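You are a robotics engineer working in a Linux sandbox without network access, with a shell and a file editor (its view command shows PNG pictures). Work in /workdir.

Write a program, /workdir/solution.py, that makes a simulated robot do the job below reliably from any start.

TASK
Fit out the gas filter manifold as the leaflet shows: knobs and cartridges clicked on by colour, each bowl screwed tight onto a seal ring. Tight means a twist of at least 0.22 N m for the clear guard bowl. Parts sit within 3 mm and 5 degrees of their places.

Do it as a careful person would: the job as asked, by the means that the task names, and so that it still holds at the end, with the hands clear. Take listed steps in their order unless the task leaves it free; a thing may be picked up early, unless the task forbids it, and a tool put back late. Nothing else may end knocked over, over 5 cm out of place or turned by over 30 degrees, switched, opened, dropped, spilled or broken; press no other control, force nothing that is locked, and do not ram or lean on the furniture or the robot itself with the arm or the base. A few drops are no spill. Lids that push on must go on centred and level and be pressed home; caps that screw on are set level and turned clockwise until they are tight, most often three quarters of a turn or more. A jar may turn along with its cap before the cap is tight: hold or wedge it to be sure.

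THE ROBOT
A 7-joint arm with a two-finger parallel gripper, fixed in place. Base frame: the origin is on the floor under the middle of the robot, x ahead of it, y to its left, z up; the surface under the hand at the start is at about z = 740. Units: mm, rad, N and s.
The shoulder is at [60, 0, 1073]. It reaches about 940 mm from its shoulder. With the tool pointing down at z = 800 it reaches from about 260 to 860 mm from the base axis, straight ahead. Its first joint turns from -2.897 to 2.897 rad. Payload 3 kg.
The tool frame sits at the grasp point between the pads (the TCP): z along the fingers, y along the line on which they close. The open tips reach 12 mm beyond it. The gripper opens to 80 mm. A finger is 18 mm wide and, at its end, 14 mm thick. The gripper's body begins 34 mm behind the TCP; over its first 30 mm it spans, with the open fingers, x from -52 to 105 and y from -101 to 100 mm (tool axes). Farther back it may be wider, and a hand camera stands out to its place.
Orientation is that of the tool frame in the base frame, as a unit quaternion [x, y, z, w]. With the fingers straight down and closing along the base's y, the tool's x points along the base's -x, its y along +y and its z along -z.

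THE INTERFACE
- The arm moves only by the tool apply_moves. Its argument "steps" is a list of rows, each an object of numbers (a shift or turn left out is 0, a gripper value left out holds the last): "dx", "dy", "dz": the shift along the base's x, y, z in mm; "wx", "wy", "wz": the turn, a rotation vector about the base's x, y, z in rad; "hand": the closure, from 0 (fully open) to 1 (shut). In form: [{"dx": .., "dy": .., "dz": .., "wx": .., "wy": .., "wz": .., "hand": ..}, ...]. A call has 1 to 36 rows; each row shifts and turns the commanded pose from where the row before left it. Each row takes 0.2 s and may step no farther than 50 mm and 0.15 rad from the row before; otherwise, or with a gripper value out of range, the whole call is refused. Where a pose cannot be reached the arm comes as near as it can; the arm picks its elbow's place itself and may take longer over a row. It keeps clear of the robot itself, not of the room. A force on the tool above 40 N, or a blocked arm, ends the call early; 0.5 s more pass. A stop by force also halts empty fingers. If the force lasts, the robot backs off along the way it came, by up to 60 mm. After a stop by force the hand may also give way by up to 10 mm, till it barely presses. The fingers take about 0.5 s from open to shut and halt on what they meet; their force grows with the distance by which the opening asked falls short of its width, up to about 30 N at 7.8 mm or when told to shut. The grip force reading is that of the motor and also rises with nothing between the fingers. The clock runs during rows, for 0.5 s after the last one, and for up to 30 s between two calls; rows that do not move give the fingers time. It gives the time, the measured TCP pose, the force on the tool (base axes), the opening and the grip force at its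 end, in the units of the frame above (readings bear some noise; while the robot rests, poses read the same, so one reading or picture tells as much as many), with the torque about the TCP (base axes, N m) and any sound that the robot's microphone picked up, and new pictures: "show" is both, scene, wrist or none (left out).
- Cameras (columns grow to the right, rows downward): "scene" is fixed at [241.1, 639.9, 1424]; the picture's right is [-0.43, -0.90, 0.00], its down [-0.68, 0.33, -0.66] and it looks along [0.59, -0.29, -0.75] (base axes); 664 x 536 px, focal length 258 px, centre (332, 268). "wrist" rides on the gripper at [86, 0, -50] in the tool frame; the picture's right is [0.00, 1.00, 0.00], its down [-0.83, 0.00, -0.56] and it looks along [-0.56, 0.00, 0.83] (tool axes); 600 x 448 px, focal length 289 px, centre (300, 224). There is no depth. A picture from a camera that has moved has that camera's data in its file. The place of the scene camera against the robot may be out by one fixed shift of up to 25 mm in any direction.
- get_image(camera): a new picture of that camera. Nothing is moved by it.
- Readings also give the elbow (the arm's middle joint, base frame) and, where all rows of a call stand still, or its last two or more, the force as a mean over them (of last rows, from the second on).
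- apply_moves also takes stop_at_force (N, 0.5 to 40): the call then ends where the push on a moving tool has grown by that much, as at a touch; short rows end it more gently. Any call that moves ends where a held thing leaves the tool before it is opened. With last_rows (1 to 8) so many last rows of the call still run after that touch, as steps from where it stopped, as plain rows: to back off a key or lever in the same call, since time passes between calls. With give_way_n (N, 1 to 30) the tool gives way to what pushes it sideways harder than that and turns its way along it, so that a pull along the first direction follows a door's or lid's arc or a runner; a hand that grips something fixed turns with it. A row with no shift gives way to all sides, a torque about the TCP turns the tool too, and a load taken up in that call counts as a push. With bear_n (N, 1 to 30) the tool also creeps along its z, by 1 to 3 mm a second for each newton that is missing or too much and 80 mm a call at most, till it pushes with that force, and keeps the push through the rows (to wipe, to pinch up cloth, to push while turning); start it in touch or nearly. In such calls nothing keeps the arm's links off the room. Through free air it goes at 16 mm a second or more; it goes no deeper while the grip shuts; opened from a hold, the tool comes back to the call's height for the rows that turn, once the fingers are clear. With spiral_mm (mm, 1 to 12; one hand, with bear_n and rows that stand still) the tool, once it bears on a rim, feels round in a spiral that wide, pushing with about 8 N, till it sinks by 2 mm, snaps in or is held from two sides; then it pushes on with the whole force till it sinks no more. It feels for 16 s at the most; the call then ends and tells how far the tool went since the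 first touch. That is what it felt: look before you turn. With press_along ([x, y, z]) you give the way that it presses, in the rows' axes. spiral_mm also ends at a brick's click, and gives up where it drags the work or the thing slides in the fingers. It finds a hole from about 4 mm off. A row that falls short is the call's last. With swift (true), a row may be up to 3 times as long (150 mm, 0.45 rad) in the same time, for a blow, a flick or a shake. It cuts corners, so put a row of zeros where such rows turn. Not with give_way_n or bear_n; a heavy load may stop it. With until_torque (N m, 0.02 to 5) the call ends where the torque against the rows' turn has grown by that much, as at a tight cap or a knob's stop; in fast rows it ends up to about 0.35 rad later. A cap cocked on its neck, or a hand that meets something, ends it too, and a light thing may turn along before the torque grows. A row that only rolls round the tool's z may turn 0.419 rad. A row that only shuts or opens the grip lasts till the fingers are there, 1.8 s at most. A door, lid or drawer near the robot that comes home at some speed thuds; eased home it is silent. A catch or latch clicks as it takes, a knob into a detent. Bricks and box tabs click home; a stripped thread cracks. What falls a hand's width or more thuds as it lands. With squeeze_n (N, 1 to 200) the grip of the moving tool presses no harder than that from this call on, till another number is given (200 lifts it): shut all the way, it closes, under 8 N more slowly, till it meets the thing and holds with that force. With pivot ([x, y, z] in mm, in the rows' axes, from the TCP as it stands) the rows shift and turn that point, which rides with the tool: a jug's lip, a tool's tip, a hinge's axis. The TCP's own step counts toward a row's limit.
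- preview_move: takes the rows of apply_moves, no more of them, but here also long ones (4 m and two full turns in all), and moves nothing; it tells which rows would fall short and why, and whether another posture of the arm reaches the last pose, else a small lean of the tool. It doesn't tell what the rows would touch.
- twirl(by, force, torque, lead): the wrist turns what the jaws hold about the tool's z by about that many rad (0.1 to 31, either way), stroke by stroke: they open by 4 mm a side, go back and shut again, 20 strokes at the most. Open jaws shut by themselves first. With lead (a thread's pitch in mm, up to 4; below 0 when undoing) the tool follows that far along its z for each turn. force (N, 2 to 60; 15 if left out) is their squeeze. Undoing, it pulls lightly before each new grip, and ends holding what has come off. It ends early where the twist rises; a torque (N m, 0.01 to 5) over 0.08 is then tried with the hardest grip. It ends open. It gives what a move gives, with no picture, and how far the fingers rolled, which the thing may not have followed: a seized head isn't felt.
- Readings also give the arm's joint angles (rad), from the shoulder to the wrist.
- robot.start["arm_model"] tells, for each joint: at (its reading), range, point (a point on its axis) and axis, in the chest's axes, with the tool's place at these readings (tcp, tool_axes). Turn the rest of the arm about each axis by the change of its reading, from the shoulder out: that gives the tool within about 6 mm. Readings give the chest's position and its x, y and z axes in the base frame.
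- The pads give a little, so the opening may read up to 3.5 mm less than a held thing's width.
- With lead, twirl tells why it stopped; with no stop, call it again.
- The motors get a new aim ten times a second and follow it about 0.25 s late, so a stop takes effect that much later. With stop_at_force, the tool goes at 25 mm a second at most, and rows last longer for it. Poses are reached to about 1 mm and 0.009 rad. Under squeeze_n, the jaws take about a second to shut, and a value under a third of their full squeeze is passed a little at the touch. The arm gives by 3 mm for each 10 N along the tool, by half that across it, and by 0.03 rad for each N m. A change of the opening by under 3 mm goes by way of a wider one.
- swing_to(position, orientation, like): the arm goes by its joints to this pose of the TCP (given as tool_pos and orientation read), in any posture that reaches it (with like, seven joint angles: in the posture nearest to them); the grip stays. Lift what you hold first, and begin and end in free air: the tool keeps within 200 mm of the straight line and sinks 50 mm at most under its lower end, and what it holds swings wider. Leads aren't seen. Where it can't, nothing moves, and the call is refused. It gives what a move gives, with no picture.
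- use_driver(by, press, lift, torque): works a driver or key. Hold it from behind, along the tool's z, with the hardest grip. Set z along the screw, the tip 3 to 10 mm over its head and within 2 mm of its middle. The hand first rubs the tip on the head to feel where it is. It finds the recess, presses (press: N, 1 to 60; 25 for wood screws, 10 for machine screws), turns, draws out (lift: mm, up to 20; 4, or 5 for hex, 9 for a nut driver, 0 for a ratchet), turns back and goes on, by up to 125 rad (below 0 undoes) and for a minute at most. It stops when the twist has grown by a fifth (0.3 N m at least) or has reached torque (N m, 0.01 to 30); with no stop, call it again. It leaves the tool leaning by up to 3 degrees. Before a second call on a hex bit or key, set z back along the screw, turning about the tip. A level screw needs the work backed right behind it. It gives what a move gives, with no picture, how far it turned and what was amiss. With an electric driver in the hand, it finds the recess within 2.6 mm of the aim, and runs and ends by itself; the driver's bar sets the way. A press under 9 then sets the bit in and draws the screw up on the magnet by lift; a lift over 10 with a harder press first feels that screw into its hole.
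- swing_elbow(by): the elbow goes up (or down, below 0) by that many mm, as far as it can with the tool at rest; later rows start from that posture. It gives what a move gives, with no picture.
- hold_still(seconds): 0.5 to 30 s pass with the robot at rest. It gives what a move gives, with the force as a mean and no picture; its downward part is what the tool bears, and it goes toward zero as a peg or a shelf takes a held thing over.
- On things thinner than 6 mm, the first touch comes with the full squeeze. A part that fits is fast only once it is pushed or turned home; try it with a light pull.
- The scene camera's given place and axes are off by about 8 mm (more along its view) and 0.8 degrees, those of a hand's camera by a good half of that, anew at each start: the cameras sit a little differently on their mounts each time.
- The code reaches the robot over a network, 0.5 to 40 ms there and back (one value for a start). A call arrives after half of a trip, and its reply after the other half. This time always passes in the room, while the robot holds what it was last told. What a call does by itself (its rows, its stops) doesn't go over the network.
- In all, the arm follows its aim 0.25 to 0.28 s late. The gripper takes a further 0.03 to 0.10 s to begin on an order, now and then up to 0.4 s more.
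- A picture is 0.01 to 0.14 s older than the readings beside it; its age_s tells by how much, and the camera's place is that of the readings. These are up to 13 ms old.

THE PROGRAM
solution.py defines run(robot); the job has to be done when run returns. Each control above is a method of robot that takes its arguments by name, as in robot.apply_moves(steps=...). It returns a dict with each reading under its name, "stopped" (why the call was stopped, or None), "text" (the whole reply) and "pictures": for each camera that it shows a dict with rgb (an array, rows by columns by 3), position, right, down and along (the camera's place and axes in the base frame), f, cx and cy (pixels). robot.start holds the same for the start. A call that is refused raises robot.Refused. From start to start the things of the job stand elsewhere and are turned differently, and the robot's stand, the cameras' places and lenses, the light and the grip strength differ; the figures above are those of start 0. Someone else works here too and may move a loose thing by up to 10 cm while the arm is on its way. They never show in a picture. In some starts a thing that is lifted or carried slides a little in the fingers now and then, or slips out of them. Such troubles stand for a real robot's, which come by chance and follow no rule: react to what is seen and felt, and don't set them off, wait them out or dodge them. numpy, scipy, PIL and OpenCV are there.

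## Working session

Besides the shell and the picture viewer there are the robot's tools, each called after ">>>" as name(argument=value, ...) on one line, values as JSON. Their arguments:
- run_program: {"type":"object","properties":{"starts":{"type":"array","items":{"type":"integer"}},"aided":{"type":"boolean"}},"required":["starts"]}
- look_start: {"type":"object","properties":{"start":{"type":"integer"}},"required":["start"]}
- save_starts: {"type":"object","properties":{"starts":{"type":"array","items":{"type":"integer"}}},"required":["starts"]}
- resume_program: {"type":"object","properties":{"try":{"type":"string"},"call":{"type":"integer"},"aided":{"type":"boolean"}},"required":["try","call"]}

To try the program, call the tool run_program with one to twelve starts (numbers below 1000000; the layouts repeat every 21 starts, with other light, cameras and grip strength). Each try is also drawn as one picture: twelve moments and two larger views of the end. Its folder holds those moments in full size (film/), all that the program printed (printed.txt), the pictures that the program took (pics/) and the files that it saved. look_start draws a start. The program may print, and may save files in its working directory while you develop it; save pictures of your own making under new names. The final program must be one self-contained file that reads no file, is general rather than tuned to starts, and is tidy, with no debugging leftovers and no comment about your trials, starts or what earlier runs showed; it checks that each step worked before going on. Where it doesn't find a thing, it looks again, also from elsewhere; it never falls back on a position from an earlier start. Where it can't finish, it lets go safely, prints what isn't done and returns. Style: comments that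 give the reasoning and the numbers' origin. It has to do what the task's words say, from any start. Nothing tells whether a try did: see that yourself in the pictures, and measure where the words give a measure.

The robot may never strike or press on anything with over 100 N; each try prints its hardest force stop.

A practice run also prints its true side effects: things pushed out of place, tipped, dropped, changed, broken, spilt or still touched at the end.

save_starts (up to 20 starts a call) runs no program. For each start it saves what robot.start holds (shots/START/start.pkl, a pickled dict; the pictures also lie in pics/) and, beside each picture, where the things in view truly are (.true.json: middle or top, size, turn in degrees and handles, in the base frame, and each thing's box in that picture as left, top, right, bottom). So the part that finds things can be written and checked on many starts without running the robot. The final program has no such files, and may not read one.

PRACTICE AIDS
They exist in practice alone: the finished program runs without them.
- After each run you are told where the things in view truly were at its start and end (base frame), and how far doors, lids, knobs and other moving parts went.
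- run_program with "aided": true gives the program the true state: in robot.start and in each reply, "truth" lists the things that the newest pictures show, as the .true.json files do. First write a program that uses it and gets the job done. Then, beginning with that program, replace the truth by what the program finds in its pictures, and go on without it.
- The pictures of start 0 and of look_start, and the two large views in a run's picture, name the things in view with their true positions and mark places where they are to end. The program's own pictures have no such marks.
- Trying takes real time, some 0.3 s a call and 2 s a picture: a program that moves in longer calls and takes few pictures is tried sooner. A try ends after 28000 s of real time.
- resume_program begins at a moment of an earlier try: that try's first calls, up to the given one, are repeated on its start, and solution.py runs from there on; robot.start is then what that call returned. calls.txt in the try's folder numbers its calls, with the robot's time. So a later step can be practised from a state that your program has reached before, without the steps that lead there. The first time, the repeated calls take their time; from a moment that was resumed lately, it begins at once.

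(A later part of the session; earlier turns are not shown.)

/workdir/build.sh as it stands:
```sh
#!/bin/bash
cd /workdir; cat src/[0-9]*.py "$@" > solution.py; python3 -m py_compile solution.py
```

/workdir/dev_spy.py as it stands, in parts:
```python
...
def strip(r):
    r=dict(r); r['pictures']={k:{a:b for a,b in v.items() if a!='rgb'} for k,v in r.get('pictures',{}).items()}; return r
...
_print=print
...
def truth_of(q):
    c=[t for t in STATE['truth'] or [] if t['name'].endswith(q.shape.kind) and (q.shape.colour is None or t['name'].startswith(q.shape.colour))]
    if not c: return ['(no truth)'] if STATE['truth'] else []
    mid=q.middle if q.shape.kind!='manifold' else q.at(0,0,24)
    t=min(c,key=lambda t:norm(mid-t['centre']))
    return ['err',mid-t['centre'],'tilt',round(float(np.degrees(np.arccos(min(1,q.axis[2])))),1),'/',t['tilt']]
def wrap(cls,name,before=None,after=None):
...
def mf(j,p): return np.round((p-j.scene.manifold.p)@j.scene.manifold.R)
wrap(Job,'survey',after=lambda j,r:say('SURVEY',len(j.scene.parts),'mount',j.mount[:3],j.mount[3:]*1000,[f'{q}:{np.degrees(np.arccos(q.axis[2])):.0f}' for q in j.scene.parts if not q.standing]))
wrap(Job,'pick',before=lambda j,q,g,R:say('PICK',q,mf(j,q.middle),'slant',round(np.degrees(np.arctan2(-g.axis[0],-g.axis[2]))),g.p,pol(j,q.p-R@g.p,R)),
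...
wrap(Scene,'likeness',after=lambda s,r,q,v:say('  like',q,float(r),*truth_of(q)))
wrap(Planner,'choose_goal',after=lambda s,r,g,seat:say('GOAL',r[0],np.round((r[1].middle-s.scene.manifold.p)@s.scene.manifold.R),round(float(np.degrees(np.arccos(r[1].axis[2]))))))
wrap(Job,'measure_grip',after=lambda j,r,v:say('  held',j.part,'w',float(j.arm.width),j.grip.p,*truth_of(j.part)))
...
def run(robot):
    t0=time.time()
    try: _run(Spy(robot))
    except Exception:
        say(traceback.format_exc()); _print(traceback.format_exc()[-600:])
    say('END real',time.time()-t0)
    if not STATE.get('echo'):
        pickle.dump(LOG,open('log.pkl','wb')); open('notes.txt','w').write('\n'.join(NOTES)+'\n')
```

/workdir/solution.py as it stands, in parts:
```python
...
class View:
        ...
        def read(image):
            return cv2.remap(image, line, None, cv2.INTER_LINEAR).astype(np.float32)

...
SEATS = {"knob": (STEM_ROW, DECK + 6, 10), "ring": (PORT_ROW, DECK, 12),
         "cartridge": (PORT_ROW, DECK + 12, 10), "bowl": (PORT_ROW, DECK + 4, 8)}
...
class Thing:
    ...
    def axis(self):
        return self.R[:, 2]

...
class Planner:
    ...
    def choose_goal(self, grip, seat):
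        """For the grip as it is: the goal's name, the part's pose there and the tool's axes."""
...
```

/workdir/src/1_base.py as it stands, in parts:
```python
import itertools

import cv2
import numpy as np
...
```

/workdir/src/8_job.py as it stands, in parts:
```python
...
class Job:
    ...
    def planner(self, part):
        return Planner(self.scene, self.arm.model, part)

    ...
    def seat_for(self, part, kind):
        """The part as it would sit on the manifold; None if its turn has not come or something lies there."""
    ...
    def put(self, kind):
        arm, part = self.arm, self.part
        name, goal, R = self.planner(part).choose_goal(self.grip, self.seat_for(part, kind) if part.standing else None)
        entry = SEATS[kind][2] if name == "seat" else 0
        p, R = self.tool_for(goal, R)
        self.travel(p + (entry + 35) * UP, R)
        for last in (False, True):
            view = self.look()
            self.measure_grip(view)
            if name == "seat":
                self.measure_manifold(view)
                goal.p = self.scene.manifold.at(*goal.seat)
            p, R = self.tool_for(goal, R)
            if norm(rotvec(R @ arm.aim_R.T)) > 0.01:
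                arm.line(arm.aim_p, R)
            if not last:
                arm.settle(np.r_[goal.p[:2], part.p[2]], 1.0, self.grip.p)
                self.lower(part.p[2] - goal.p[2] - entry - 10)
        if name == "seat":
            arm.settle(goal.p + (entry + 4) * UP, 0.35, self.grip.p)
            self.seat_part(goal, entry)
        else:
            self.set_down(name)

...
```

```bash
cd /workdir && cat src/3_view.py src/4_shapes.py
```

```text
# ---------------------------------------------------------------------------
# Pictures of the hand camera
# ---------------------------------------------------------------------------

SHADES = ("green", "orange", "blue", "brass", "white", "black", "grey")
FULL = 40  # grey levels of a shade map that make one clear edge


def finger_boxes(opening):
    """Low and high corners of the fingers in the tool frame; they thicken toward the palm."""
    inner = opening / 2
    boxes = [((-9.5, inner, -4), (9.5, inner + 14.5, 12.3)),
             ((-10.5, inner, -16), (10.5, inner + 22, -4)),
             ((-11, inner, -34), (11, inner + 28, -16))]
    return boxes + [((low[0], -high[1], low[2]), (high[0], -low[1], high[2])) for low, high in boxes]


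def shade_maps(rgb):
    """How much each pixel looks like each of SHADES, and how much like the bare table."""
    level = np.log(cv2.GaussianBlur(rgb, (0, 0), 0.6) + 8)
    red, blue, light = level[..., 0] - level[..., 1], level[..., 2] - level[..., 1], level.mean(2)
    # The blue table is the reference for colour cast and exposure. Against white
    # it reads 0.18 less red and 0.125 more blue than green, in log units.
    table = (red > -0.4) & (red < -0.05) & (blue - red > 0.12) & (np.abs(blue - 0.13) < 0.15) & (light > 4.3)
    if table.mean() > 0.03:
        red, blue = red - np.median(red[table]) - 0.18, blue - np.median(blue[table]) + 0.125
        light = light - np.median(light[table])
    else:
        light = light - np.median(light)
    green = ramp(-np.maximum(red, blue), 0.08, 0.35)
    orange = ramp(red, 0.25, 0.55)  # brass reads 0.22, the orange parts 0.6
    navy = ramp(blue, 0.25, 0.5)
    brass = ramp(-blue, 0.25, 0.7) * (1 - orange) * (1 - green)
    plain = 1 - ramp(np.maximum(np.abs(red), np.abs(blue)), 0.28, 0.45)
    grey = plain * ramp(blue - red, 0.24, 0.12)
    # Relative to the table, the boards read -0.25 in light and black plastic -0.6 or less.
    white = plain * (np.clip(light + 0.8, 0, 1.3) / 0.3 + 0.7 * grey)
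    black = plain * (np.clip(0.2 - light, 0, 1.4) / 0.35 + 0.7 * grey)
    maps = np.stack([1.5 * green, 1.5 * orange, 1.5 * navy, 1.5 * brass, white, black, 1.2 * grey])
    bare = plain * ramp(blue - red, 0.15, 0.23) * (light > -0.8)
    return (maps * FULL).astype(np.uint8), (bare * 255).astype(np.uint8)


class View:
    """One picture, with the camera's pose corrected by its mounting error."""

    def __init__(self, picture, arm, mount):
        self.rgb = np.array(picture["rgb"], np.uint8)
        self.maps, self.bare = shade_maps(self.rgb.astype(np.float32))
        self.f = picture["f"]
        self.centre = np.array([picture["cx"], picture["cy"]]) - 0.5  # pixel centres are whole numbers
        self.given_eye = np.array(picture["position"], float)
        self.given_axes = Rotation.from_matrix(np.array([picture[k] for k in ("right", "down", "along")]).T).as_matrix()
        self.fingers = [arm.p + grid(*zip(*box)) @ arm.R.T for box in finger_boxes(arm.width)]
        self.remount(mount)

    def remount(self, mount):
        """mount: shift and rotation vector of the camera, in its own axes."""
        self.eye = self.given_eye + self.given_axes @ mount[:3]
        self.axes = self.given_axes @ turn(mount[3:])
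        hidden = np.ones(self.bare.shape, np.uint8)
        hidden[1:-1, 1:-1] = 0
        for corners in self.fingers:
            cv2.fillConvexPoly(hidden, cv2.convexHull(np.int32(np.round(self.project(corners)))), 1)
        self.open = cv2.dilate(hidden, np.ones((5, 5), np.uint8)) == 0

    def project(self, points):
        local = (points - self.eye) @ self.axes
        return self.f * local[..., :2] / np.maximum(local[..., 2:], 1e-3) + self.centre

    def pixels(self, points):
        """Row and column of each point; those outside land on the masked border."""
        rows, columns = self.open.shape
        column, row = np.moveaxis(np.clip(self.project(points) + 0.5, 0, [columns - 1, rows - 1]).astype(int), -1, 0)
        return row, column

    def sees(self, points):
        return self.open[self.pixels(points)]

    def on_plane(self, image, plan, height):
        """The image laid onto a level plane, in the cells of a Plan."""
        camera = np.array([[self.f, 0, self.centre[0]], [0, self.f, self.centre[1]], [0, 0, 1]])
        corner = np.r_[plan.corner, height] - self.eye
        warp = camera @ self.axes.T @ np.c_[[0, plan.cell, 0], [plan.cell, 0, 0], corner]
        laid = cv2.warpPerspective(image, warp, (plan.size, plan.size), flags=cv2.INTER_LINEAR | cv2.WARP_INVERSE_MAP)
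        cells = np.arange(plan.size)
        laid[np.add.outer(cells * warp[2, 1], cells * warp[2, 0]) + warp[2, 2] < 1] = 0  # behind the camera
        return laid

    def contrast(self, points, normals, shades, reach):
        """How clearly each outline point parts its shade from the surroundings, and which are in sight."""
        inner, outer = self.pixels(points - 2 * normals), self.pixels(points + reach * normals)  # some rims are 4 mm thin
        step = self.maps[(shades, *inner)].astype(np.float32) - self.maps[(shades, *outer)] * normals.any(-1)
        return np.clip(step / FULL, -0.3, 1), self.open[inner] & self.open[outer]

    def edges(self, points, normals, shades, reach):
        """Offset in mm of the likeliest edge along each normal, its weight, and the pixels per mm."""
        steps = np.arange(-reach - 2, reach + 2.01, 0.5)
        middle = self.project(points)
        stride = self.project(points + normals) - middle
        scale = np.maximum(norm(stride), 1e-6)
        line = (middle[:, None] + (stride / scale[:, None])[:, None] * steps[:, None]).astype(np.float32)

        def read(image):
            return cv2.remap(image, line, None, cv2.INTER_LINEAR).astype(np.float32)

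        def slope(values):
            return ndimage.gaussian_filter1d(values, 1.4, axis=1, order=1, mode="nearest") * 2

        change = norm(slope(read(self.rgb)))
        shade = np.choose(shades[:, None], [read(layer) for layer in self.maps])
        fitting = ramp(-slope(shade), 0, 0.25 * FULL) + 0.05
        peak = (change >= np.roll(change, 1, 1)) & (change >= np.roll(change, -1, 1)) & (np.abs(steps) <= reach)
        merit = peak * np.sqrt(change) * fitting * np.exp(-(steps / reach) ** 2)
        best, each = merit.argmax(1).clip(1, len(steps) - 2), np.arange(len(points))
        before, at, after = (change[each, best + k] for k in (-1, 0, 1))
        offset = steps[best] + 0.25 * np.clip((after - before) / np.maximum(2 * at - before - after, 1e-6), -2, 2)
        in_sight = read(self.open.view(np.uint8))[each, best] > 0
        weight = in_sight * peak[each, best] * ramp(at, 2, 12) * np.minimum(fitting[each, best] * 2, 1)
        return offset / scale, weight, scale


class Plan:
    """A square grid over the table; rows run along x and columns along y."""

    def __init__(self, centre, reach, cell):
        self.cell, self.size = cell, int(2 * reach / cell)
        self.corner = centre[:2] - reach

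    def cells(self, points):
        index = np.clip((points[..., :2] - self.corner) / self.cell + 0.5, 0, self.size - 1).astype(int)
        return index[..., 0], index[..., 1]

    def points(self, cells):
        return self.corner + cells * self.cell

    def disc(self, radius):
        side = 2 * int(round(radius / self.cell)) + 1
        return cv2.getStructuringElement(cv2.MORPH_ELLIPSE, (side, side))


# ---------------------------------------------------------------------------
# The things, as measured in close pictures and with the fingers
# ---------------------------------------------------------------------------

STATIONS = {"green": -88.0, "orange": 0.0, "blue": 88.0}  # along the manifold's y
STEM_ROW, PORT_ROW = -36.0, 24.0                          # along its x, away from the robot
DECK = 26.0                                               # the height of its body

# For each kind of part, in the leaflet's order: its row, the height of its underside when it is
# home, and how far above that it first has to pass over its stem, boss or nipple.
SEATS = {"knob": (STEM_ROW, DECK + 6, 10), "ring": (PORT_ROW, DECK, 12),
         "cartridge": (PORT_ROW, DECK + 12, 10), "bowl": (PORT_ROW, DECK + 4, 8)}


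class Shape:
    """The edges by which a thing shows in a picture, and the solids that it fills.

    Its frame stands in the middle of its underside. Each edge point lies on a level circle,
    at an angle that may depend on where the eye is: so one list gives the outline of a
    drum from any side. A straight edge is a row of circles without radius.
    """

    def __init__(self, kind, colour=None):
        self.kind, self.colour = kind, colour
        self.marks, self.drums, self.slabs = [], [], []

    def mark(self, shade, centre, radius, angle, spread=0, follows=0, upright=0, axial=0, face=0, sign=1, erect=0):
        """Edge points at angle + spread * (angle to the silhouette) + follows * (angle to the eye).

        upright: the edge runs along the axis. axial: it bounds the shade at its top (1) or bottom (-1).
        face: it shows only from above (1) or below (-1). erect: only while the thing stands (1) or lies (-1).
        sign: the shade is inside the circle (1), outside it (-1), or on it with no edge there (0).
        """
        columns = (*centre, radius, angle, spread, follows, upright, axial, face, sign, erect, SHADES.index(shade))
        self.marks = np.array([*self.marks, *np.stack(np.broadcast_arrays(*np.atleast_1d(*columns)), 1)])

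    def circle(self, shade, height, radius, count, at=(0, 0), **options):
        self.mark(shade, (*at, height), radius, np.arange(count) * 2 * np.pi / count, **options)

    def band(self, shade, low, high, radius, count, free=(), at=(0, 0), **options):
        """The outline of a drum; free lists its ends (-1, 1) that no other drum covers."""
        along = (np.arange(count) + 0.5) / count * 2 - 1
        for end, height in ((-1, low), (1, high)):
            centre = (*at, height)
            self.mark(shade, centre, radius, 0, along, follows=1, axial=end, face=-end * (end in free), **options)
            if end in free:
                self.mark(shade, centre, radius, np.pi * (1 + along), -along, follows=1, face=end, **options)
        for height in span(low, high, max(6, (high - low) / 8))[1:-1]:
            self.mark(shade, (*at, height), radius, 0, [-1, 1], follows=1, upright=1, **options)

    def rectangle(self, shade, height, half_x, half_y):
        for side in (0, 1):
            sign, along = 1 - 2 * side, np.linspace(-0.92, 0.92, 12)
            self.mark(shade, (sign * half_x, along * half_y, height), 0, side * np.pi)
            self.mark(shade, (along[::2] * half_x, sign * half_y, height), 0, sign * np.pi / 2)
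        self.slabs.append((0, half_x, half_y, height))

    def outline(self, p, R, eye):
        """For rows of poses: edge points, their outward normals square to the sight, and which show."""
        centres = self.marks[:, :3]
        radius, angle, spread, follows, upright, axial, face, sign, _, _ = self.marks[:, 3:].T
        to_eye = np.einsum("kj,kji->ki", eye - p, R)[:, None] - centres
        distance = np.maximum(norm(to_eye[..., :2]), 1e-6)
        angle = (angle + spread * np.arccos(np.minimum(radius / distance, 1))
                 + follows * np.arctan2(to_eye[..., 1], to_eye[..., 0]))
        cos, sin, zero = np.cos(angle), np.sin(angle), np.zeros_like(angle)
        radial = np.stack([cos, sin, zero], -1)
        tangent = np.where(upright[:, None] > 0, UP, np.stack([-sin, cos, zero], -1))
        normals = unit(np.cross(tangent, to_eye - radius[:, None] * radial))
        outward = np.where(axial != 0, axial * normals[..., 2], sign * np.sum(normals * radial, -1))
        shown = (face * to_eye[..., 2] >= 0) & ((distance > 1.3 * radius) | (upright + np.abs(axial) == 0))
        back = R.transpose(0, 2, 1)
        points = p[:, None] + (centres + radius[:, None] * radial) @ back
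        return points, np.sign(outward)[..., None] * normals @ back, shown & self.suits(R)

    def suits(self, R):
        """Which marks belong to each row's posture."""
        return np.outer(np.abs(R[:, 2, 2]) - 0.75, self.marks[:, -2]) >= 0

    def usual(self, R):
        """The marks that show from above: the measure against which a pose's edges are counted."""
        return self.suits(R) & (self.marks[:, -4] >= 0)

    @property
    def shades(self):
        return self.marks[:, -1].astype(int)

    def round(self, length, radius):
        """Declares the shape a part: one drum round its axis."""
        self.length, self.radius = length, radius
        self.drums.append((0, 0, 0, length, radius))
        return self


def knob(colour):
    shape = Shape("knob", colour)
    shape.band(colour, 0, 16.5, 12, 9, free=(-1, 1))
    shape.circle("white", 17, 6, 12, face=1)
    return shape.round(17, 12.5)


def cartridge(colour):
    shape = Shape("cartridge", colour)
    shape.band(colour, 0, 16, 13, 7, free=(-1,))
    shape.band(colour, 78, 95, 13, 7, free=(1,))
    shape.band("white", 56, 73, 12.4, 5)
    for height in (8, 87):
        shape.circle(colour, height, 4, 4, sign=0)
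    return shape.round(95, 13)


def ring():
    shape = Shape("ring")
    shape.band("black", 0, 4, 21.5, 12, free=(-1, 1))
    shape.circle("black", 4, 17, 20, face=1, sign=-1)
    shape.circle("black", 0, 17, 20, face=-1, sign=-1)
    return shape.round(4, 21.5)


def bowl():
    """The collar is a mirror: it shines only where it faces up."""
    shape = Shape("bowl")
    shape.band("black", 101, 119, 21, 12, free=(-1, 1))
    shape.band("grey", 0, 14, 22.5, 6, free=(-1, 1), erect=1)
    for height, face in ((14, 1), (0, -1)):
        shape.circle("white", height, 22, 10, face=face, erect=1)
        shape.circle("white", height, 17.3, 10, face=face, sign=-1, erect=1)
    for height, end in ((14, 1), (0, -1)):
        shape.mark("white", (0, 0, height), 22.5, 0, span(-0.6, 0.6, 0.12), follows=1, axial=end, erect=-1)
    for height in span(25, 90, 16):
        shape.mark("grey", (0, 0, height), 20, 0, [-1, 1], follows=1, upright=1, erect=-1)
    return shape.round(119, 22.5)


def manifold():
    shape = Shape("manifold")
    shape.rectangle("white", DECK, 57.5, 140)
    shape.slabs.append((PORT_ROW, 9, 165, 22))  # the gas fittings at its ends
    for colour, y in STATIONS.items():
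        shape.circle(colour, DECK + 0.3, 17.8, 24, at=(STEM_ROW, y))
        shape.band("brass", DECK, DECK + 12, 16.4, 6, free=(-1, 1), at=(PORT_ROW, y))
        shape.drums += [(STEM_ROW, y, DECK, DECK + 6, 8), (STEM_ROW, y, DECK, DECK + 16, 3),
                        (PORT_ROW, y, DECK, DECK + 12, 16.4), (PORT_ROW, y, DECK, DECK + 22, 4)]
    return shape


def board(row, radius, height):
    """A board with three studs in a row: cartridge pegs or ring pedestals."""
    shape = Shape("board")
    shape.rectangle("grey", 10, 85, 110)
    shape.drums += [(row, y, 10, height, radius) for y in (-74, 0, 74)]
    return shape


class Thing:
    """A shape at the pose where it is believed to be."""

    def __init__(self, shape, p, R):
        self.shape, self.p, self.R = shape, p, R
        self.standing = False  # squarely on a level support
        self.seat = None       # once fitted: its place in the manifold's frame
        self.views = []        # close pictures that bear its pose out

    def __str__(self):
        return " ".join(filter(None, (self.shape.colour, self.shape.kind)))

    @property
    def axis(self):
        return self.R[:, 2]

    @property
    def middle(self):
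        return self.at(0, 0, self.shape.length / 2)

    def at(self, x, y, z):
        return self.p + self.R @ [x, y, z]

    def covers(self, points, margin):
        """Which points lie in a part, or within the margin of it."""
        local = (points - self.p) @ self.R
        return ((norm(local[..., :2]) < self.shape.radius + margin)
                & (np.abs(local[..., 2] - self.shape.length / 2) < self.shape.length / 2 + margin))

    def hides(self, points, eye):
        """Which points lie behind a part, seen from the eye."""
        rays = unit(points - eye)
        nearest = rays @ (self.middle - eye)
        depths = nearest[:, None] + span(-1, 1, 0.1) * np.hypot(self.shape.length / 2, self.shape.radius)
        in_front = depths < norm(points - eye)[:, None]
        return (self.covers(eye + rays[:, None] * depths[..., None], 1.5) & in_front).any(1)


def drum_skin(low, high, radius, step):
    """Points on the side and the ends of an upright drum."""
    angle, height = grid(span(0, 2 * np.pi, step / max(radius, 1)), span(low, high, step)).T
    ends = grid(span(-radius, radius, step), span(-radius, radius, step), [low, high])
    return np.r_[np.c_[radius * np.cos(angle), radius * np.sin(angle), height], ends[norm(ends[:, :2]) < radius]]


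def lowest(shape, p, axis):
    """Height of a part's lowest point, for rows of poses."""
    rise = axis[..., 2]
    return p[..., 2] + np.minimum(rise, 0) * shape.length - shape.radius * np.sqrt(np.maximum(1 - rise ** 2, 0))
```

```bash
cd /workdir && cat src/5_find.py src/6_scene.py; cat replay.py t_plan.py; ls runs
```

```text
# ---------------------------------------------------------------------------
# Finding things in pictures: seeds, then a coarse search, then a fit to the edges
# ---------------------------------------------------------------------------

def likeness(shape, p, R, views, reach, others=()):
    """Mean edge contrast of rows of poses: near 1 for a plain sight of the thing, 0 for none."""
    total, seen, usual = np.zeros(len(p)), np.zeros(len(p)), shape.usual(R)
    for view in views:
        points, normals, shown = shape.outline(p, R, view.eye)
        contrast, in_sight = view.contrast(points, normals, shape.shades, reach)
        for other in others:
            in_sight = in_sight & ~other.hides(points[0], view.eye)
        # A mark that the pose turns away counts 0.4: less than one found, more than one missed.
        total += np.sum(((contrast - 0.4) * shown + 0.4 * usual) * in_sight, 1)
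        seen += np.sum(usual * in_sight, 1)
    return total / np.maximum(seen, 0.5 * len(views) * usual.sum(1))  # a glimpse of a corner proves little


def seeds(views, shade, plan, heights, size, floor):
    """Middles of blobs of about that size above the floor that show the shade from all sides; the best first."""
    # Black begins above the boards' grey; the colours are full at 1.5.
    low, high = (2.2, 3.2) if shade == "black" else (0.1, 1.0)
    total, count = np.zeros((2, len(heights), plan.size, plan.size), np.float32)
    for view in views:
        image = np.float32(np.dstack([ramp(view.maps[SHADES.index(shade)] / FULL, low, high) * view.open, view.open]))
        for layer, height in enumerate(heights):
            laid = view.on_plane(image, plan, height)
            total[layer] += laid[..., 0]
            count[layer] += laid[..., 1]
    agreed = (total / np.maximum(count, min(3, len(views)))) ** 2 * (heights[:, None, None] > floor)
    blur = size / plan.cell / 4
    blobs = ndimage.gaussian_filter(agreed, blur, mode=("constant" if len(heights) > 1 else "nearest", "nearest", "nearest"))
    blobs -= ndimage.gaussian_filter(blobs, (0, 3 * blur, 3 * blur))
    cells = np.argwhere((blobs == ndimage.maximum_filter(blobs, 5)) & (blobs > 0.02))
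    cells = cells[np.argsort(-blobs[tuple(cells.T)])]
    return np.c_[plan.points(cells[:, 1:]), heights[cells[:, 0]]]


def climb(score, p, R, pivot, spread, random):
    """Improves rows of poses by breeding the best. spread: mm and rad, each about the base's axes."""
    for size in (1, 0.8, 0.6, 0.45, 0.3, 0.2, 0):
        scores = score(p, R, max(2.0, 4.5 * size))
        best = np.argsort(-scores)[:10]
        if size == 0:
            return scores[best[0]], p[best[0]], R[best[0]]
        parents = np.repeat(best, 9)
        step = random.normal(size=(len(parents), 6)) * spread * size
        step[::9] = 0
        centres = p[parents] + R[parents] @ pivot + step[:, :3]
        R = turn(step[:, 3:]) @ R[parents]
        p = centres - R @ pivot


def search_part(shape, seed, views, random):
    """The best pose of a part with its coloured or black piece near a seed, and its likeness."""
    views = sorted((view for view in views if view.sees(seed)), key=lambda view: norm(view.eye - seed))[:6]
    anchors = {"cartridge": (8, 40, 87), "bowl": (110,)}.get(shape.kind, (shape.length / 2,))
    tilt = min(7 / shape.length, 0.2)
    level = yawed(random.uniform(0, 2 * np.pi, 300))[:, 0]
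    # Standing comes first and gets a bonus: a free pose fits stray edges a little better.
    postures = [(np.tile(UP, (120, 1)), 0, 0.09), (unit(level + random.normal(size=(300, 1)) * 0.1 * UP), tilt, 0),
                (unit(random.normal(size=(300, 3))), tilt, 0), (np.tile(-UP, (60, 1)), 0, 0)]

    def score(p, R, reach):
        return likeness(shape, p, R, views, reach) * (lowest(shape, p, R[:, :, 2]) > TABLE - 3)

    found = [(0, None)]
    for axes, tilt, bonus in postures:
        axes = axes if shape.kind != "ring" else axes[axes[:, 2] > 0.5]  # a ring has no top or bottom
        p = seed + random.normal(size=axes.shape) * shape.radius / 4 - random.choice(anchors, (len(axes), 1)) * axes
        sunk = TABLE - lowest(shape, p, axes)
        p[:, 2] += np.maximum(sunk, 0)
        resting = (sunk < 15) & (sunk > -55)  # nothing to rest on is higher than the manifold's nipples
        if len(views) > 1 and resting.sum() > 5:
            R = frame_along(axes[resting])
            value, p, R = climb(score, p[resting], R, UP * shape.length / 2, [3, 3, 3, tilt, tilt, tilt], random)
            found.append((value + bonus, Thing(shape, p, R)))
            found[-1][1].standing = bonus > 0
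    return max(found, key=lambda pair: pair[0])


def leeway(shift, twist, axes=np.eye(3)):
    """How far a pose may be out along and about three axes, as the columns of a 6 x 6 matrix."""
    return np.kron(np.eye(2), axes) * np.r_[np.broadcast_to(shift, 3), np.broadcast_to(twist, 3)]


def fit(thing, views, freedom, others=(), pivot=np.zeros(3), reaches=(4, 3, 2, 2, 2), mount=None):
    """Moves a thing within its leeway till its outline lies on the edges in the pictures.

    Given a mount, the camera's mounting error is solved for as well and written into it.
    Returns, for each view, the share of the outline that found an edge within a pixel.
    """
    start, R, shape = thing.at(*pivot), thing.R, thing.shape
    if mount is not None:
        freedom = block_diag(freedom, leeway(8, 0.015))  # the task's figures for a camera's error
    x = np.zeros(freedom.shape[1])
    for reach in reaches:
        rows, misses, weights, shares = [], [], [], []
        for view in views:
            points, normals, shown = (a[0] for a in shape.outline(thing.p[None], thing.R[None], view.eye))
            shown &= view.sees(points) & normals.any(1)
            for other in others:
                shown &= ~other.hides(points, view.eye)
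            offset, weight, scale = view.edges(points, normals, shape.shades, reach)
            row = np.c_[normals, np.cross(points - thing.at(*pivot), normals)]
            if mount is not None:
                row = np.c_[row, -normals @ view.axes, -np.cross(points - view.eye, normals) @ view.axes]
            rows.append(row @ freedom * scale[:, None])
            misses.append(offset * scale)
            weights.append(weight * shown)
            shares.append(np.sum((weights[-1] > 0.2) & (np.abs(misses[-1]) < 1)) / max(shown.sum(), 12))
        rows, misses, weights = map(np.concatenate, (rows, misses, weights))
        step, trust = np.zeros_like(x), weights
        for _ in range(4):  # edges count as good to half a pixel; stray ones fade out
            weighted = rows.T * trust / 0.5 ** 2
            step = np.linalg.solve(weighted @ rows + np.eye(len(x)), weighted @ misses - x)
            trust = weights / (1 + ((misses - rows @ step) / (0.25 * reach)) ** 2)
        x = x + step
        change = freedom @ x
        thing.R = turn(change[3:6]) @ R
        thing.p = start + change[:3] - thing.R @ pivot
        if mount is not None:
            mount += (freedom @ step)[6:]
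            for view in views:
                view.remount(mount)
    return np.array(shares)


def search_manifold(view, random):
    """The manifold in one picture, from any of its coloured discs, with its likeness."""
    shape, plan = manifold(), Plan(view.eye, 700, 4)
    yaws, found = yawed(np.arange(0, 2 * np.pi, 0.04)), [(0, None)]
    for colour, y in STATIONS.items():
        for seed in seeds([view], colour, plan, np.array([TABLE + DECK]), 36, TABLE)[:4]:
            # The height stays free, since the camera's place is not yet known well.
            value, p, R = climb(lambda p, R, reach: likeness(shape, p, R, [view], reach),
                                seed - yaws @ [STEM_ROW, y, DECK], yaws, UP * DECK, [3, 3, 4, 0, 0, 0.02], random)
            found.append((value, Thing(shape, p, R)))
    return max(found, key=lambda pair: pair[0])


# ---------------------------------------------------------------------------
# What is where on the table
# ---------------------------------------------------------------------------

def distance_to(mask, plan):
    return cv2.distanceTransform(np.uint8(~mask), cv2.DIST_L2, 5) * plan.cell


class Scene:
    """The manifold, the boards and the parts, and a height map of all that the hand could hit."""

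    def __init__(self, manifold_, random):
        self.manifold, self.random = manifold_, random
        self.plan = Plan(manifold_.p, 760, 2)
        self.boards, self.parts = [], []
        self.failures = []        # hand poses that did not work out
        self.heaps = TABLE + 130  # till the table is mapped, a bowl may stand anywhere

    def others(self, part):
        return [other for other in self.parts if other is not part]

    def loose(self):
        return [part for part in self.parts if not part.seat]

    def free_seats(self, kind):
        """The places, by colour and in the manifold's frame, that still lack a part of this kind."""
        seats = {colour: (SEATS[kind][0], y, SEATS[kind][1]) for colour, y in STATIONS.items()}
        return {colour: seat for colour, seat in seats.items() if all(part.seat != seat for part in self.parts)}

    def move_fitted(self):
        """Fitted parts go along with the manifold."""
        for part in self.parts:
            if part.seat:
                part.p, part.R = self.manifold.at(*part.seat), self.manifold.R

    def in_the_way(self, part):
        """On the manifold, or lying so near its ports that the palm will not pass the fitted cartridges."""
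        x, y, _ = ((part.p + np.outer([0, 0.5, 1], part.shape.length * part.axis) - self.manifold.p) @ self.manifold.R).T
        over = (np.abs(x) < 58 + part.shape.radius) & (np.abs(y) < 140 + part.shape.radius)
        return over.any() or (not part.standing and np.hypot(x[1] - PORT_ROW, max(abs(y[1]) - 88, 0)) < 150)

    def likeness(self, thing, views):
        return likeness(thing.shape, thing.p[None], thing.R[None], views, 2.5, self.others(thing))[0]

    def map_table(self, views):
        """Finds the boards, the table's extent, and whatever else stands on it."""
        plan = self.plan
        bare = np.sort([view.on_plane(view.bare * view.open, plan, TABLE) for view in views], 0)
        bare = ndimage.binary_opening(bare[-1] / 2 + bare[-2] / 2 > 110, plan.disc(4))
        patches, _ = ndimage.label(bare)
        bare = patches == 1 + np.argmax(np.bincount(patches[bare] - 1))
        hull = cv2.convexHull(np.argwhere(bare)[:, ::-1].astype(np.int32))
        self.table = cv2.fillConvexPoly(np.zeros(bare.shape, np.uint8), hull, 1) > 0
        self.boards = self.find_boards(views, self.table & ~bare)
        known = self.ground() > TABLE
        # Anything wider than a part is a heap: the leaflet, a tub. A heap is taken as 85 mm
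        # high at its edge (a tub's wall) and as steep as the leaflet, up to the leaflet's top.
        strange = self.table & ~bare & (distance_to(known, plan) > 6)
        heaps = distance_to(distance_to(~strange, plan) > 32, plan) < 34
        self.into_heap = distance_to(self.table & ~heaps, plan) * heaps
        self.heaps = TABLE + heaps * np.minimum(85 + 2 * self.into_heap, 275)
        self.bare = bare

    def find_boards(self, views, covered):
        """The two wide, dark patches; the one beyond the manifold's blue end carries the rings."""
        plan = self.plan
        dark, count = sum(view.on_plane(np.float32(np.dstack([
            (view.maps[SHADES.index("black")] > FULL * 1.2) & view.open, view.open])), plan, TABLE + 10)
            for view in views).transpose(2, 0, 1)
        patch = cv2.blur(np.float32(covered & (dark > 0.5 * count)), (int(170 / plan.cell),) * 2)
        shape, boards = board(0, 0, 0), []
        while len(boards) < 2 and patch.max() > 0.4:
            cell = np.unravel_index(cv2.GaussianBlur(patch, (0, 0), 10).argmax(), patch.shape)
            patch[norm(np.indices(patch.shape).T - cell).T * plan.cell < 220] = 0
            seed = np.r_[plan.points(np.array(cell)), TABLE]
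            near = sorted(views, key=lambda view: norm(view.eye - seed))[:5]
            R = np.tile(yawed(span(-1.5, 1.5, 0.06)) @ self.manifold.R, (12, 1, 1))
            p = seed + self.random.normal(size=(len(R), 3)) * [8, 8, 0]
            value, p, R = climb(lambda p, R, reach: likeness(shape, p, R, near, 2 * reach),
                                p, R, np.zeros(3), [8, 8, 0, 0, 0, 0.05], self.random)
            with_rings = (p - self.manifold.p) @ self.manifold.R[:, 1] > 0
            boards.append(Thing(board(-38, 20, 18) if with_rings else board(42, 3, 19), p, R))
            fit(boards[-1], near, leeway([5, 5, 0], [0, 0, 0.03]))
        return boards

    def find_parts(self, shape, count, views):
        """Adds up to so many loose parts of a shape, the plainest first."""
        def taken(point):
            return any(part.covers(point, 5) for part in self.parts)

        plan = Plan(self.manifold.p, 700, 5)
        cells = self.plan.cells(plan.points(np.indices((plan.size,) * 2).transpose(1, 2, 0)))
        floor = np.where(self.table & (self.into_heap < 25), self.ground(), np.inf)[cells]
        size = {"ring": 44, "bowl": 30}.get(shape.kind, 20)
        heights = TABLE + np.arange(2, 140 if shape.length > 50 else 70, plan.cell)
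        found = []
        for seed in seeds(views, shape.colour or "black", plan, heights, size, floor):
            plain = [part for value, part in found if value > 0.7]
            if len(plain) >= count or len(found) > count + 7:
                break
            if not taken(seed) and not any(part.covers(seed, 5) for part in plain):
                found.append(search_part(shape, seed, views, self.random))
        for value, part in sorted(found, key=lambda pair: -pair[0]):
            if count and value > 0.55 and not taken(part.middle):
                self.refine(part, views)
                self.parts.append(part)
                count -= 1

    def refine(self, part, views):
        """Fits a loose part to the pictures that show it."""
        views = [view for view in views if view.sees(part.middle)]
        others = self.others(part)
        reaches = (6, 4, 3, 2, 2)
        if part.standing:
            foot = part.p + 0.7 * part.shape.radius * yawed(span(0, 6, 0.3))[:, 0]
            part.p[2] = np.sort(self.ground()[self.plan.cells(foot)])[-6]
            return fit(part, views, leeway([3, 3, 0], 0), others, reaches=reaches)
        return fit(part, views, leeway(3, min(0.2, 6 / part.shape.length)), others,
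                   UP * part.shape.length / 2, reaches)

    def ground(self):
        return self.relief([self.manifold, *self.boards])

    def relief(self, things):
        """Height map of the things."""
        heights = np.full((self.plan.size,) * 2, TABLE, np.float32)
        for thing in things:
            for x, half_x, half_y, top in thing.shape.slabs:
                points = grid(x + span(-half_x, half_x, 1.3), span(-half_y, half_y, 1.3), [top])
                points = thing.p + points @ thing.R.T
                np.maximum.at(heights, self.plan.cells(points), points[:, 2])
            for x, y, low, high, radius in thing.shape.drums:
                points = thing.p + ([x, y, 0] + drum_skin(low, high, radius, 1.3)) @ thing.R.T
                np.maximum.at(heights, self.plan.cells(points), points[:, 2])
        return heights


# dev: replay(rundir, upto) re-runs the program on the logged replies; returns its namespace (ns['JOB'] is the Job)
import pickle,glob,os,sys,numpy as np
from PIL import Image
class Stop(BaseException): pass
def load_log(d):
    L=pickle.load(open(d+'/log.pkl','rb')); fs=iter(sorted(glob.glob(d+'/pics/*_wrist.png'),key=lambda f:int(os.path.basename(f).split('_')[0])))
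    for n,k,r in L:
        if isinstance(r,dict) and 'wrist' in r['pictures']: r['pictures']['wrist']['file']=next(fs)
    return L
def rich(r):
    r=dict(r)
    if 'wrist' in r['pictures']:
        p=dict(r['pictures']['wrist']); p['rgb']=np.array(Image.open(p['file']).convert('RGB')); r['pictures']={'wrist':p}
    return r
class Fake:
    class Refused(Exception): pass
    def __init__(s,L,upto): s.L,s.i,s.upto=L,0,upto; s.start=rich(L[0][2])
    def __getattr__(s,name):
        def call(**k):
            s.i+=1
            if s.i>s.upto or s.i>=len(s.L): raise Stop
            n,_,r=s.L[s.i]
            if n!=name: print('DIVERGED at',s.i,n,name); raise Stop
            if isinstance(r,str): raise s.Refused(r)
            return rich(r)
        return call
def replay(d,upto,own=True,echo=True,patch=''):
    src=open(d+'/solution.py').read() if own else ''.join(open(f).read() for f in sorted(glob.glob('/workdir/src/[0-9]*.py'))+['/workdir/dev_spy.py'])
    open('/workdir/_replay.py','w').write(src)
    ns={}; exec(compile(src,'/workdir/_replay.py','exec'),ns); exec(patch,ns); ns['STATE']['echo']=True
    if not echo: ns['_print']=lambda *a:None
    ns['wrap'](ns['Job'],'run',before=lambda j:ns.update(JOB=j))
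    try: ns['run'](Fake(load_log(d),upto))
    except Stop: pass
    return ns
from lib import *
cal=pickle.load(open('cal.pkl','rb'))
def scene(k):
    d=pickle.load(open(f'v/scene{k}.pkl','rb')); mount,p,R=cal[k]
    S=Scene(Thing(manifold(),p,R),np.random.default_rng(0))
    for a in('table','into_heap','heaps','bare'): setattr(S,a,d[a])
    S.boards=[Thing(board(a,b,c),p,R) for a,b,c,p,R in d['boards']]
    for a,c,p,R in pickle.load(open(f'v/parts{k}.pkl','rb')):
        if a=='board': continue
        t=Thing({'knob':knob,'cartridge':cartridge}[a](c) if c else {'bowl':bowl,'ring':ring}[a](),p,R)
        if t.axis[2]>0.97: t.standing=True; t.R=np.eye(3); t.p[2]=758 if a=='ring' else t.p[2]
        S.parts.append(t)
    return S,Kinematics(d['start'])
SEAT={'knob':(STEM_ROW,DECK+6),'ring':(PORT_ROW,DECK),'cartridge':(PORT_ROW,DECK+12),'bowl':(PORT_ROW,DECK+4)}
def desc(K,p,R):
    po=K.polar(p,R); q,s=K.solve(p[None],R[None])
    return f"R{po[1]:.0f} out{-po[4]:.1f} sd{po[3]:.1f} roll{po[5]:.1f} s{s[0]:.1f}"

if __name__=='__main__':
  for k in map(int,sys.argv[1:]):
    S,K=scene(k); t0=time.time(); out=[]
    def move(q,seat):
        P=Planner(S,K,q); g=P.choose_grip(seat)
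        if g is None: return None
        grip,R=g; name,goal,R2=P.choose_goal(grip,seat if q.standing else None)
        sl=np.degrees(np.arctan2(-grip.axis[0],-grip.axis[2])); h=-grip.p[0]/grip.axis[0] if abs(grip.axis[0])>.01 else grip.p[2]
        if name!='seat' or abs(sl)>1:
            l=(goal.middle-S.manifold.p)@S.manifold.R
            out.append(f"   {'' if seat else 'ASIDE '}{q} sl{sl:.0f} h{h:.0f} [{desc(K,q.p-R@grip.p,R)}] -> {name} {np.degrees(np.arccos(goal.axis[2])):.0f} ({l[0]:.0f},{l[1]:.0f}) [{desc(K,goal.p-R2@grip.p,R2)}]")
        q.p,q.R,q.standing=goal.p,goal.R,name!='lay'
        if name=='stand': q.R=np.eye(3); q.p[2]=TABLE
        q.fitted=name=='seat'
        return name
    for q in S.parts:
        if not q.standing and min(norm(q.middle-S.manifold.at(24,y,26)) for y in (-88,0,88))<150: move(q,None)
    for kind in SEAT:
        free=list(STATIONS)
        for it in range(12):
            todo=sorted([q for q in S.parts if q.shape.kind==kind and not q.fitted],key=lambda q:(not q.standing,norm(q.p-K.shoulder)))
            if not todo: break
            for q in todo:
                c=q.shape.colour or free[0]
                r=move(q,Thing(q.shape,S.manifold.at(SEAT[kind][0],STATIONS[c],SEAT[kind][1]),S.manifold.R))
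                if r=='seat': free.remove(c)
                if r: break
            else:
                for o in sorted([o for o in S.others(todo[0]) if not o.fitted],key=lambda o:norm(o.middle-todo[0].middle)-o.middle[2]):
                    if norm(o.middle-todo[0].middle)<170 and move(o,None): break
        else: out.append(f'   !! {kind} loops')
    print(k,round(time.time()-t0),'s'); print('\n'.join(out),flush=True)
004_start0
005_start1
006_start2
007_start2
008_start2
009_start0
009_start4
009_start5
010_start0
011_start1
011_start10
011_start11
011_start12
011_start13
011_start3
011_start6
011_start7
011_start8
012_start23
012_start30
012_start35
012_start36
012_start37
012_start38
012_start39
012_start40
012_start41
013_start16
013_start2
014_start0
014_start1
014_start10
014_start11
014_start13
014_start16
014_start19
014_start3
014_start4
014_start6
014_start8
014_start9
```

```bash
cd /workdir && python3 - <<'E'
import re
p='src/8_job.py'; s=open(p).read()
s=s.replace('''        name, goal, R = self.planner(part).choose_goal(self.grip, self.seat_for(part, kind) if part.standing else None)
        entry = SEATS[kind][2] if name == "seat" else 0
''','''        seat = self.seat_for(part, kind) if part.standing else None
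        name, goal, R = self.planner(part).choose_goal(self.grip, seat)
        goal, entry = (seat, SEATS[kind][2]) if name == "seat" else (goal, 0)
''')
open(p,'w').write(s)
p='src/1_base.py'; s=open(p).read(); s=s.replace('import itertools\n\n',''); open(p,'w').write(s)
p='dev_spy.py'; s=open(p).read()
s=s.replace("np.arccos(q.axis[2])","np.arccos(np.clip(q.axis[2],-1,1))").replace("np.arccos(r[1].axis[2])","np.arccos(np.clip(r[1].axis[2],-1,1))").replace("np.arccos(min(1,q.axis[2]))","np.arccos(np.clip(q.axis[2],-1,1))")
s=s.replace("_print(traceback.format_exc()[-600:])","_print(traceback.format_exc().strip().splitlines()[-1][:150])")
open(p,'w').write(s)
E
./build.sh dev_spy.py; python3 -m pyflakes solution.py 2>&1 | head; cat sub.py
```

```text
python3.13: No module named pyflakes
def sub(f,a,b):
    s=open(f).read(); assert s.count(a)==1,(f,s.count(a),a); open(f,'w').write(s.replace(a,b))
def between(f,a,b,new):
    s=open(f).read(); i=s.index(a); j=s.index(b,i) if b else len(s); open(f,'w').write(s[:i]+new+s[j:])
```

>>> run_program(starts=[2,5,10], aided=true)

```text
start 2: the program ran to its end; ended at 506 s after 373 calls; force stops 0; side effects: gf seal0 is still touched; picture: runs/015_start2/film.png
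truly, at the start (base frame, mm): black seal ring middle [482.0, 544.0, 760.0], turned -90.0 degrees; black seal ring middle [482.0, 470.0, 760.0], turned -90.0 degrees; black seal ring middle [482.0, 396.0, 760.0], turned -90.0 degrees; blue valve knob middle [440.0, -143.0, 758.0], turned 92.0 degrees; blue oil cartridge middle [644.0, -194.0, 787.0], turned -88.0 degrees; clear guard bowl middle [631.0, 533.0, 799.0], turned 157.0 degrees; orange valve knob middle [433.0, -88.0, 758.0], turned -143.0 degrees; orange water cartridge middle [635.0, -240.0, 787.0], turned -116.0 degrees; clear guard bowl middle [655.0, 434.0, 799.0], turned -24.0 degrees; green valve knob middle [504.0, -320.0, 748.0], turned 167.0 degrees; green oxygen cartridge middle [641.0, -85.0, 787.0], turned -102.0 degrees; clear guard bowl middle [566.0, 396.0, 809.0], turned -90.0 degrees; filter manifold middle [560.0, 160.0, 764.0], turned -90.0 degrees; cartridge board middle [465.0, -141.0, 749.0], turned -98.0 degrees
truly, at the end (base frame, mm): black seal ring middle [584.0, 250.0, 796.0], turned -120.0 degrees; black seal ring middle [585.0, 160.0, 768.0], turned 180.0 degrees; blue valve knob middle [524.0, 248.0, 781.0], turned 137.0 degrees; blue oil cartridge middle [644.0, -194.0, 787.0], turned -88.0 degrees; clear guard bowl middle [631.0, 533.0, 799.0], turned 157.0 degrees; orange valve knob middle [524.0, 160.0, 781.0], turned -98.0 degrees; orange water cartridge middle [635.0, -240.0, 787.0], turned -116.0 degrees; clear guard bowl middle [655.0, 434.0, 799.0], turned -24.0 degrees; green valve knob middle [524.0, 72.0, 781.0], turned -148.0 degrees; clear guard bowl middle [566.0, 396.0, 809.0], turned -90.0 degrees; filter manifold middle [560.0, 160.0, 764.0],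 turned -90.0 degrees; bowl board middle [520.0, 470.0, 751.0], turned -90.0 degrees; white laundry tub middle [960.0, 330.0, 777.0], turned -90.0 degrees; teal t-shirt middle [958.0, 341.0, 794.0]; cartridge board middle [465.0, -141.0, 749.0], turned -98.0 degrees; gas filter leaflet middle [855.0, -77.0, 873.0], turned -88.0 degrees
Not done: not every ring is fitted.

start 5: the program ran to its end; ended at 538 s after 410 calls; force stops 0; side effects: gf seal0 is still touched; picture: runs/015_start5/film.png
truly, at the start (base frame, mm): blue valve knob middle [488.0, 213.0, 758.0], turned -23.0 degrees; blue oil cartridge middle [641.0, 341.0, 787.0], turned -107.0 degrees; clear guard bowl middle [-12.0, 812.0, 761.0], turned -129.0 degrees; orange valve knob middle [429.0, 225.0, 748.0], turned 114.0 degrees; orange water cartridge middle [698.0, 310.0, 787.0], turned 11.0 degrees; clear guard bowl middle [179.0, 825.0, 799.0], turned 105.0 degrees; green valve knob middle [651.0, 123.0, 748.0], turned 132.0 degrees; green oxygen cartridge middle [582.0, 414.0, 753.0], turned 133.0 degrees; clear guard bowl middle [234.0, 747.0, 799.0], turned -108.0 degrees; cartridge board middle [526.0, 267.0, 749.0], turned -50.0 degrees
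truly, at the end (base frame, mm): black seal ring middle [307.0, 586.0, 794.0], turned -60.0 degrees; black seal ring middle [370.0, 526.0, 768.0], turned -60.0 degrees; blue valve knob middle [265.0, 546.0, 781.0], turned 21.0 degrees; blue oil cartridge middle [641.0, 341.0, 787.0], turned -107.0 degrees; clear guard bowl middle [-12.0, 812.0, 761.0], turned -129.0 degrees; orange valve knob middle [328.0, 483.0, 781.0], turned 128.0 degrees; orange water cartridge middle [698.0, 310.0, 787.0], turned 11.0 degrees; clear guard bowl middle [179.0, 825.0, 799.0], turned 105.0 degrees; green valve knob middle [390.0, 421.0, 781.0], turned 162.0 degrees; green oxygen cartridge middle [582.0, 414.0, 753.0], turned 133.0 degrees; clear guard bowl middle [234.0, 747.0, 799.0], turned -108.0 degrees; filter manifold middle [353.0, 509.0, 764.0], turned -45.0 degrees; bowl board middle [100.0, 671.0, 751.0], turned -44.0 degrees; gas filter leaflet middle [701.0, 596.0, 873.0], turned -56.0 degrees; white laundry tub middle [516.0, 912.0, 777.0], turned -45.0 degrees; teal t-shirt middle [507.0, 918.0, 794.0]
truly, parts that move: white sample mailer front wall turns from 90 (shut) to 0 (open) degrees: 0 at the start, 0 to 0 on the way, 0 at the end; white sample mailer right front ear turns from 90 (shut) to 0 (open) degrees: -0 at the start, -0 to -0 on the way, -0 at the end; white sample mailer left front ear turns from 90 (shut) to 0 (open) degrees: -0 at the start, -0 to -0 on the way, -0 at the end
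Not done: not every ring is fitted.

start 10: the program ran to its end; ended at 1352 s after 783 calls; force stops 0; side effects: none; picture: runs/015_start10/film.png
truly, at the start (base frame, mm): black seal ring middle [85.0, 764.0, 760.0], turned -39.0 degrees; black seal ring middle [142.0, 717.0, 760.0], turned -39.0 degrees; black seal ring middle [200.0, 670.0, 760.0], turned -39.0 degrees; blue valve knob middle [595.0, 248.0, 754.0], turned 150.0 degrees; blue oil cartridge middle [648.0, 332.0, 797.0], turned -42.0 degrees; clear guard bowl middle [116.0, 855.0, 809.0], turned 33.0 degrees; orange valve knob middle [543.0, 322.0, 758.0], turned -68.0 degrees; orange water cartridge middle [725.0, 298.0, 797.0], turned -17.0 degrees; clear guard bowl middle [285.0, 828.0, 799.0], turned 32.0 degrees; green valve knob middle [661.0, 218.0, 758.0], turned -143.0 degrees; green oxygen cartridge middle [594.0, 388.0, 797.0], turned -33.0 degrees; clear guard bowl middle [363.0, 762.0, 761.0], turned -75.0 degrees; bowl board middle [167.0, 746.0, 751.0], turned -39.0 degrees
truly, at the end (base frame, mm): blue valve knob middle [337.0, 617.0, 781.0], turned -156.0 degrees; blue oil cartridge middle [380.0, 660.0, 825.0], turned -11.0 degrees; clear guard bowl middle [442.0, 598.0, 829.0], turned -66.0 degrees; orange valve knob middle [399.0, 555.0, 781.0], turned -173.0 degrees; orange water cartridge middle [442.0, 598.0, 826.0], turned 13.0 degrees; clear guard bowl middle [504.0, 535.0, 829.0], turned 93.0 degrees; clear guard bowl middle [380.0, 660.0, 829.0], turned 139.0 degrees; filter manifold middle [424.0, 580.0, 764.0], turned -45.0 degrees; bowl board middle [166.0, 746.0, 751.0], turned -39.0 degrees; teal t-shirt middle [578.0,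 989.0, 794.0]; white laundry tub middle [587.0, 983.0, 777.0], turned -45.0 degrees
```

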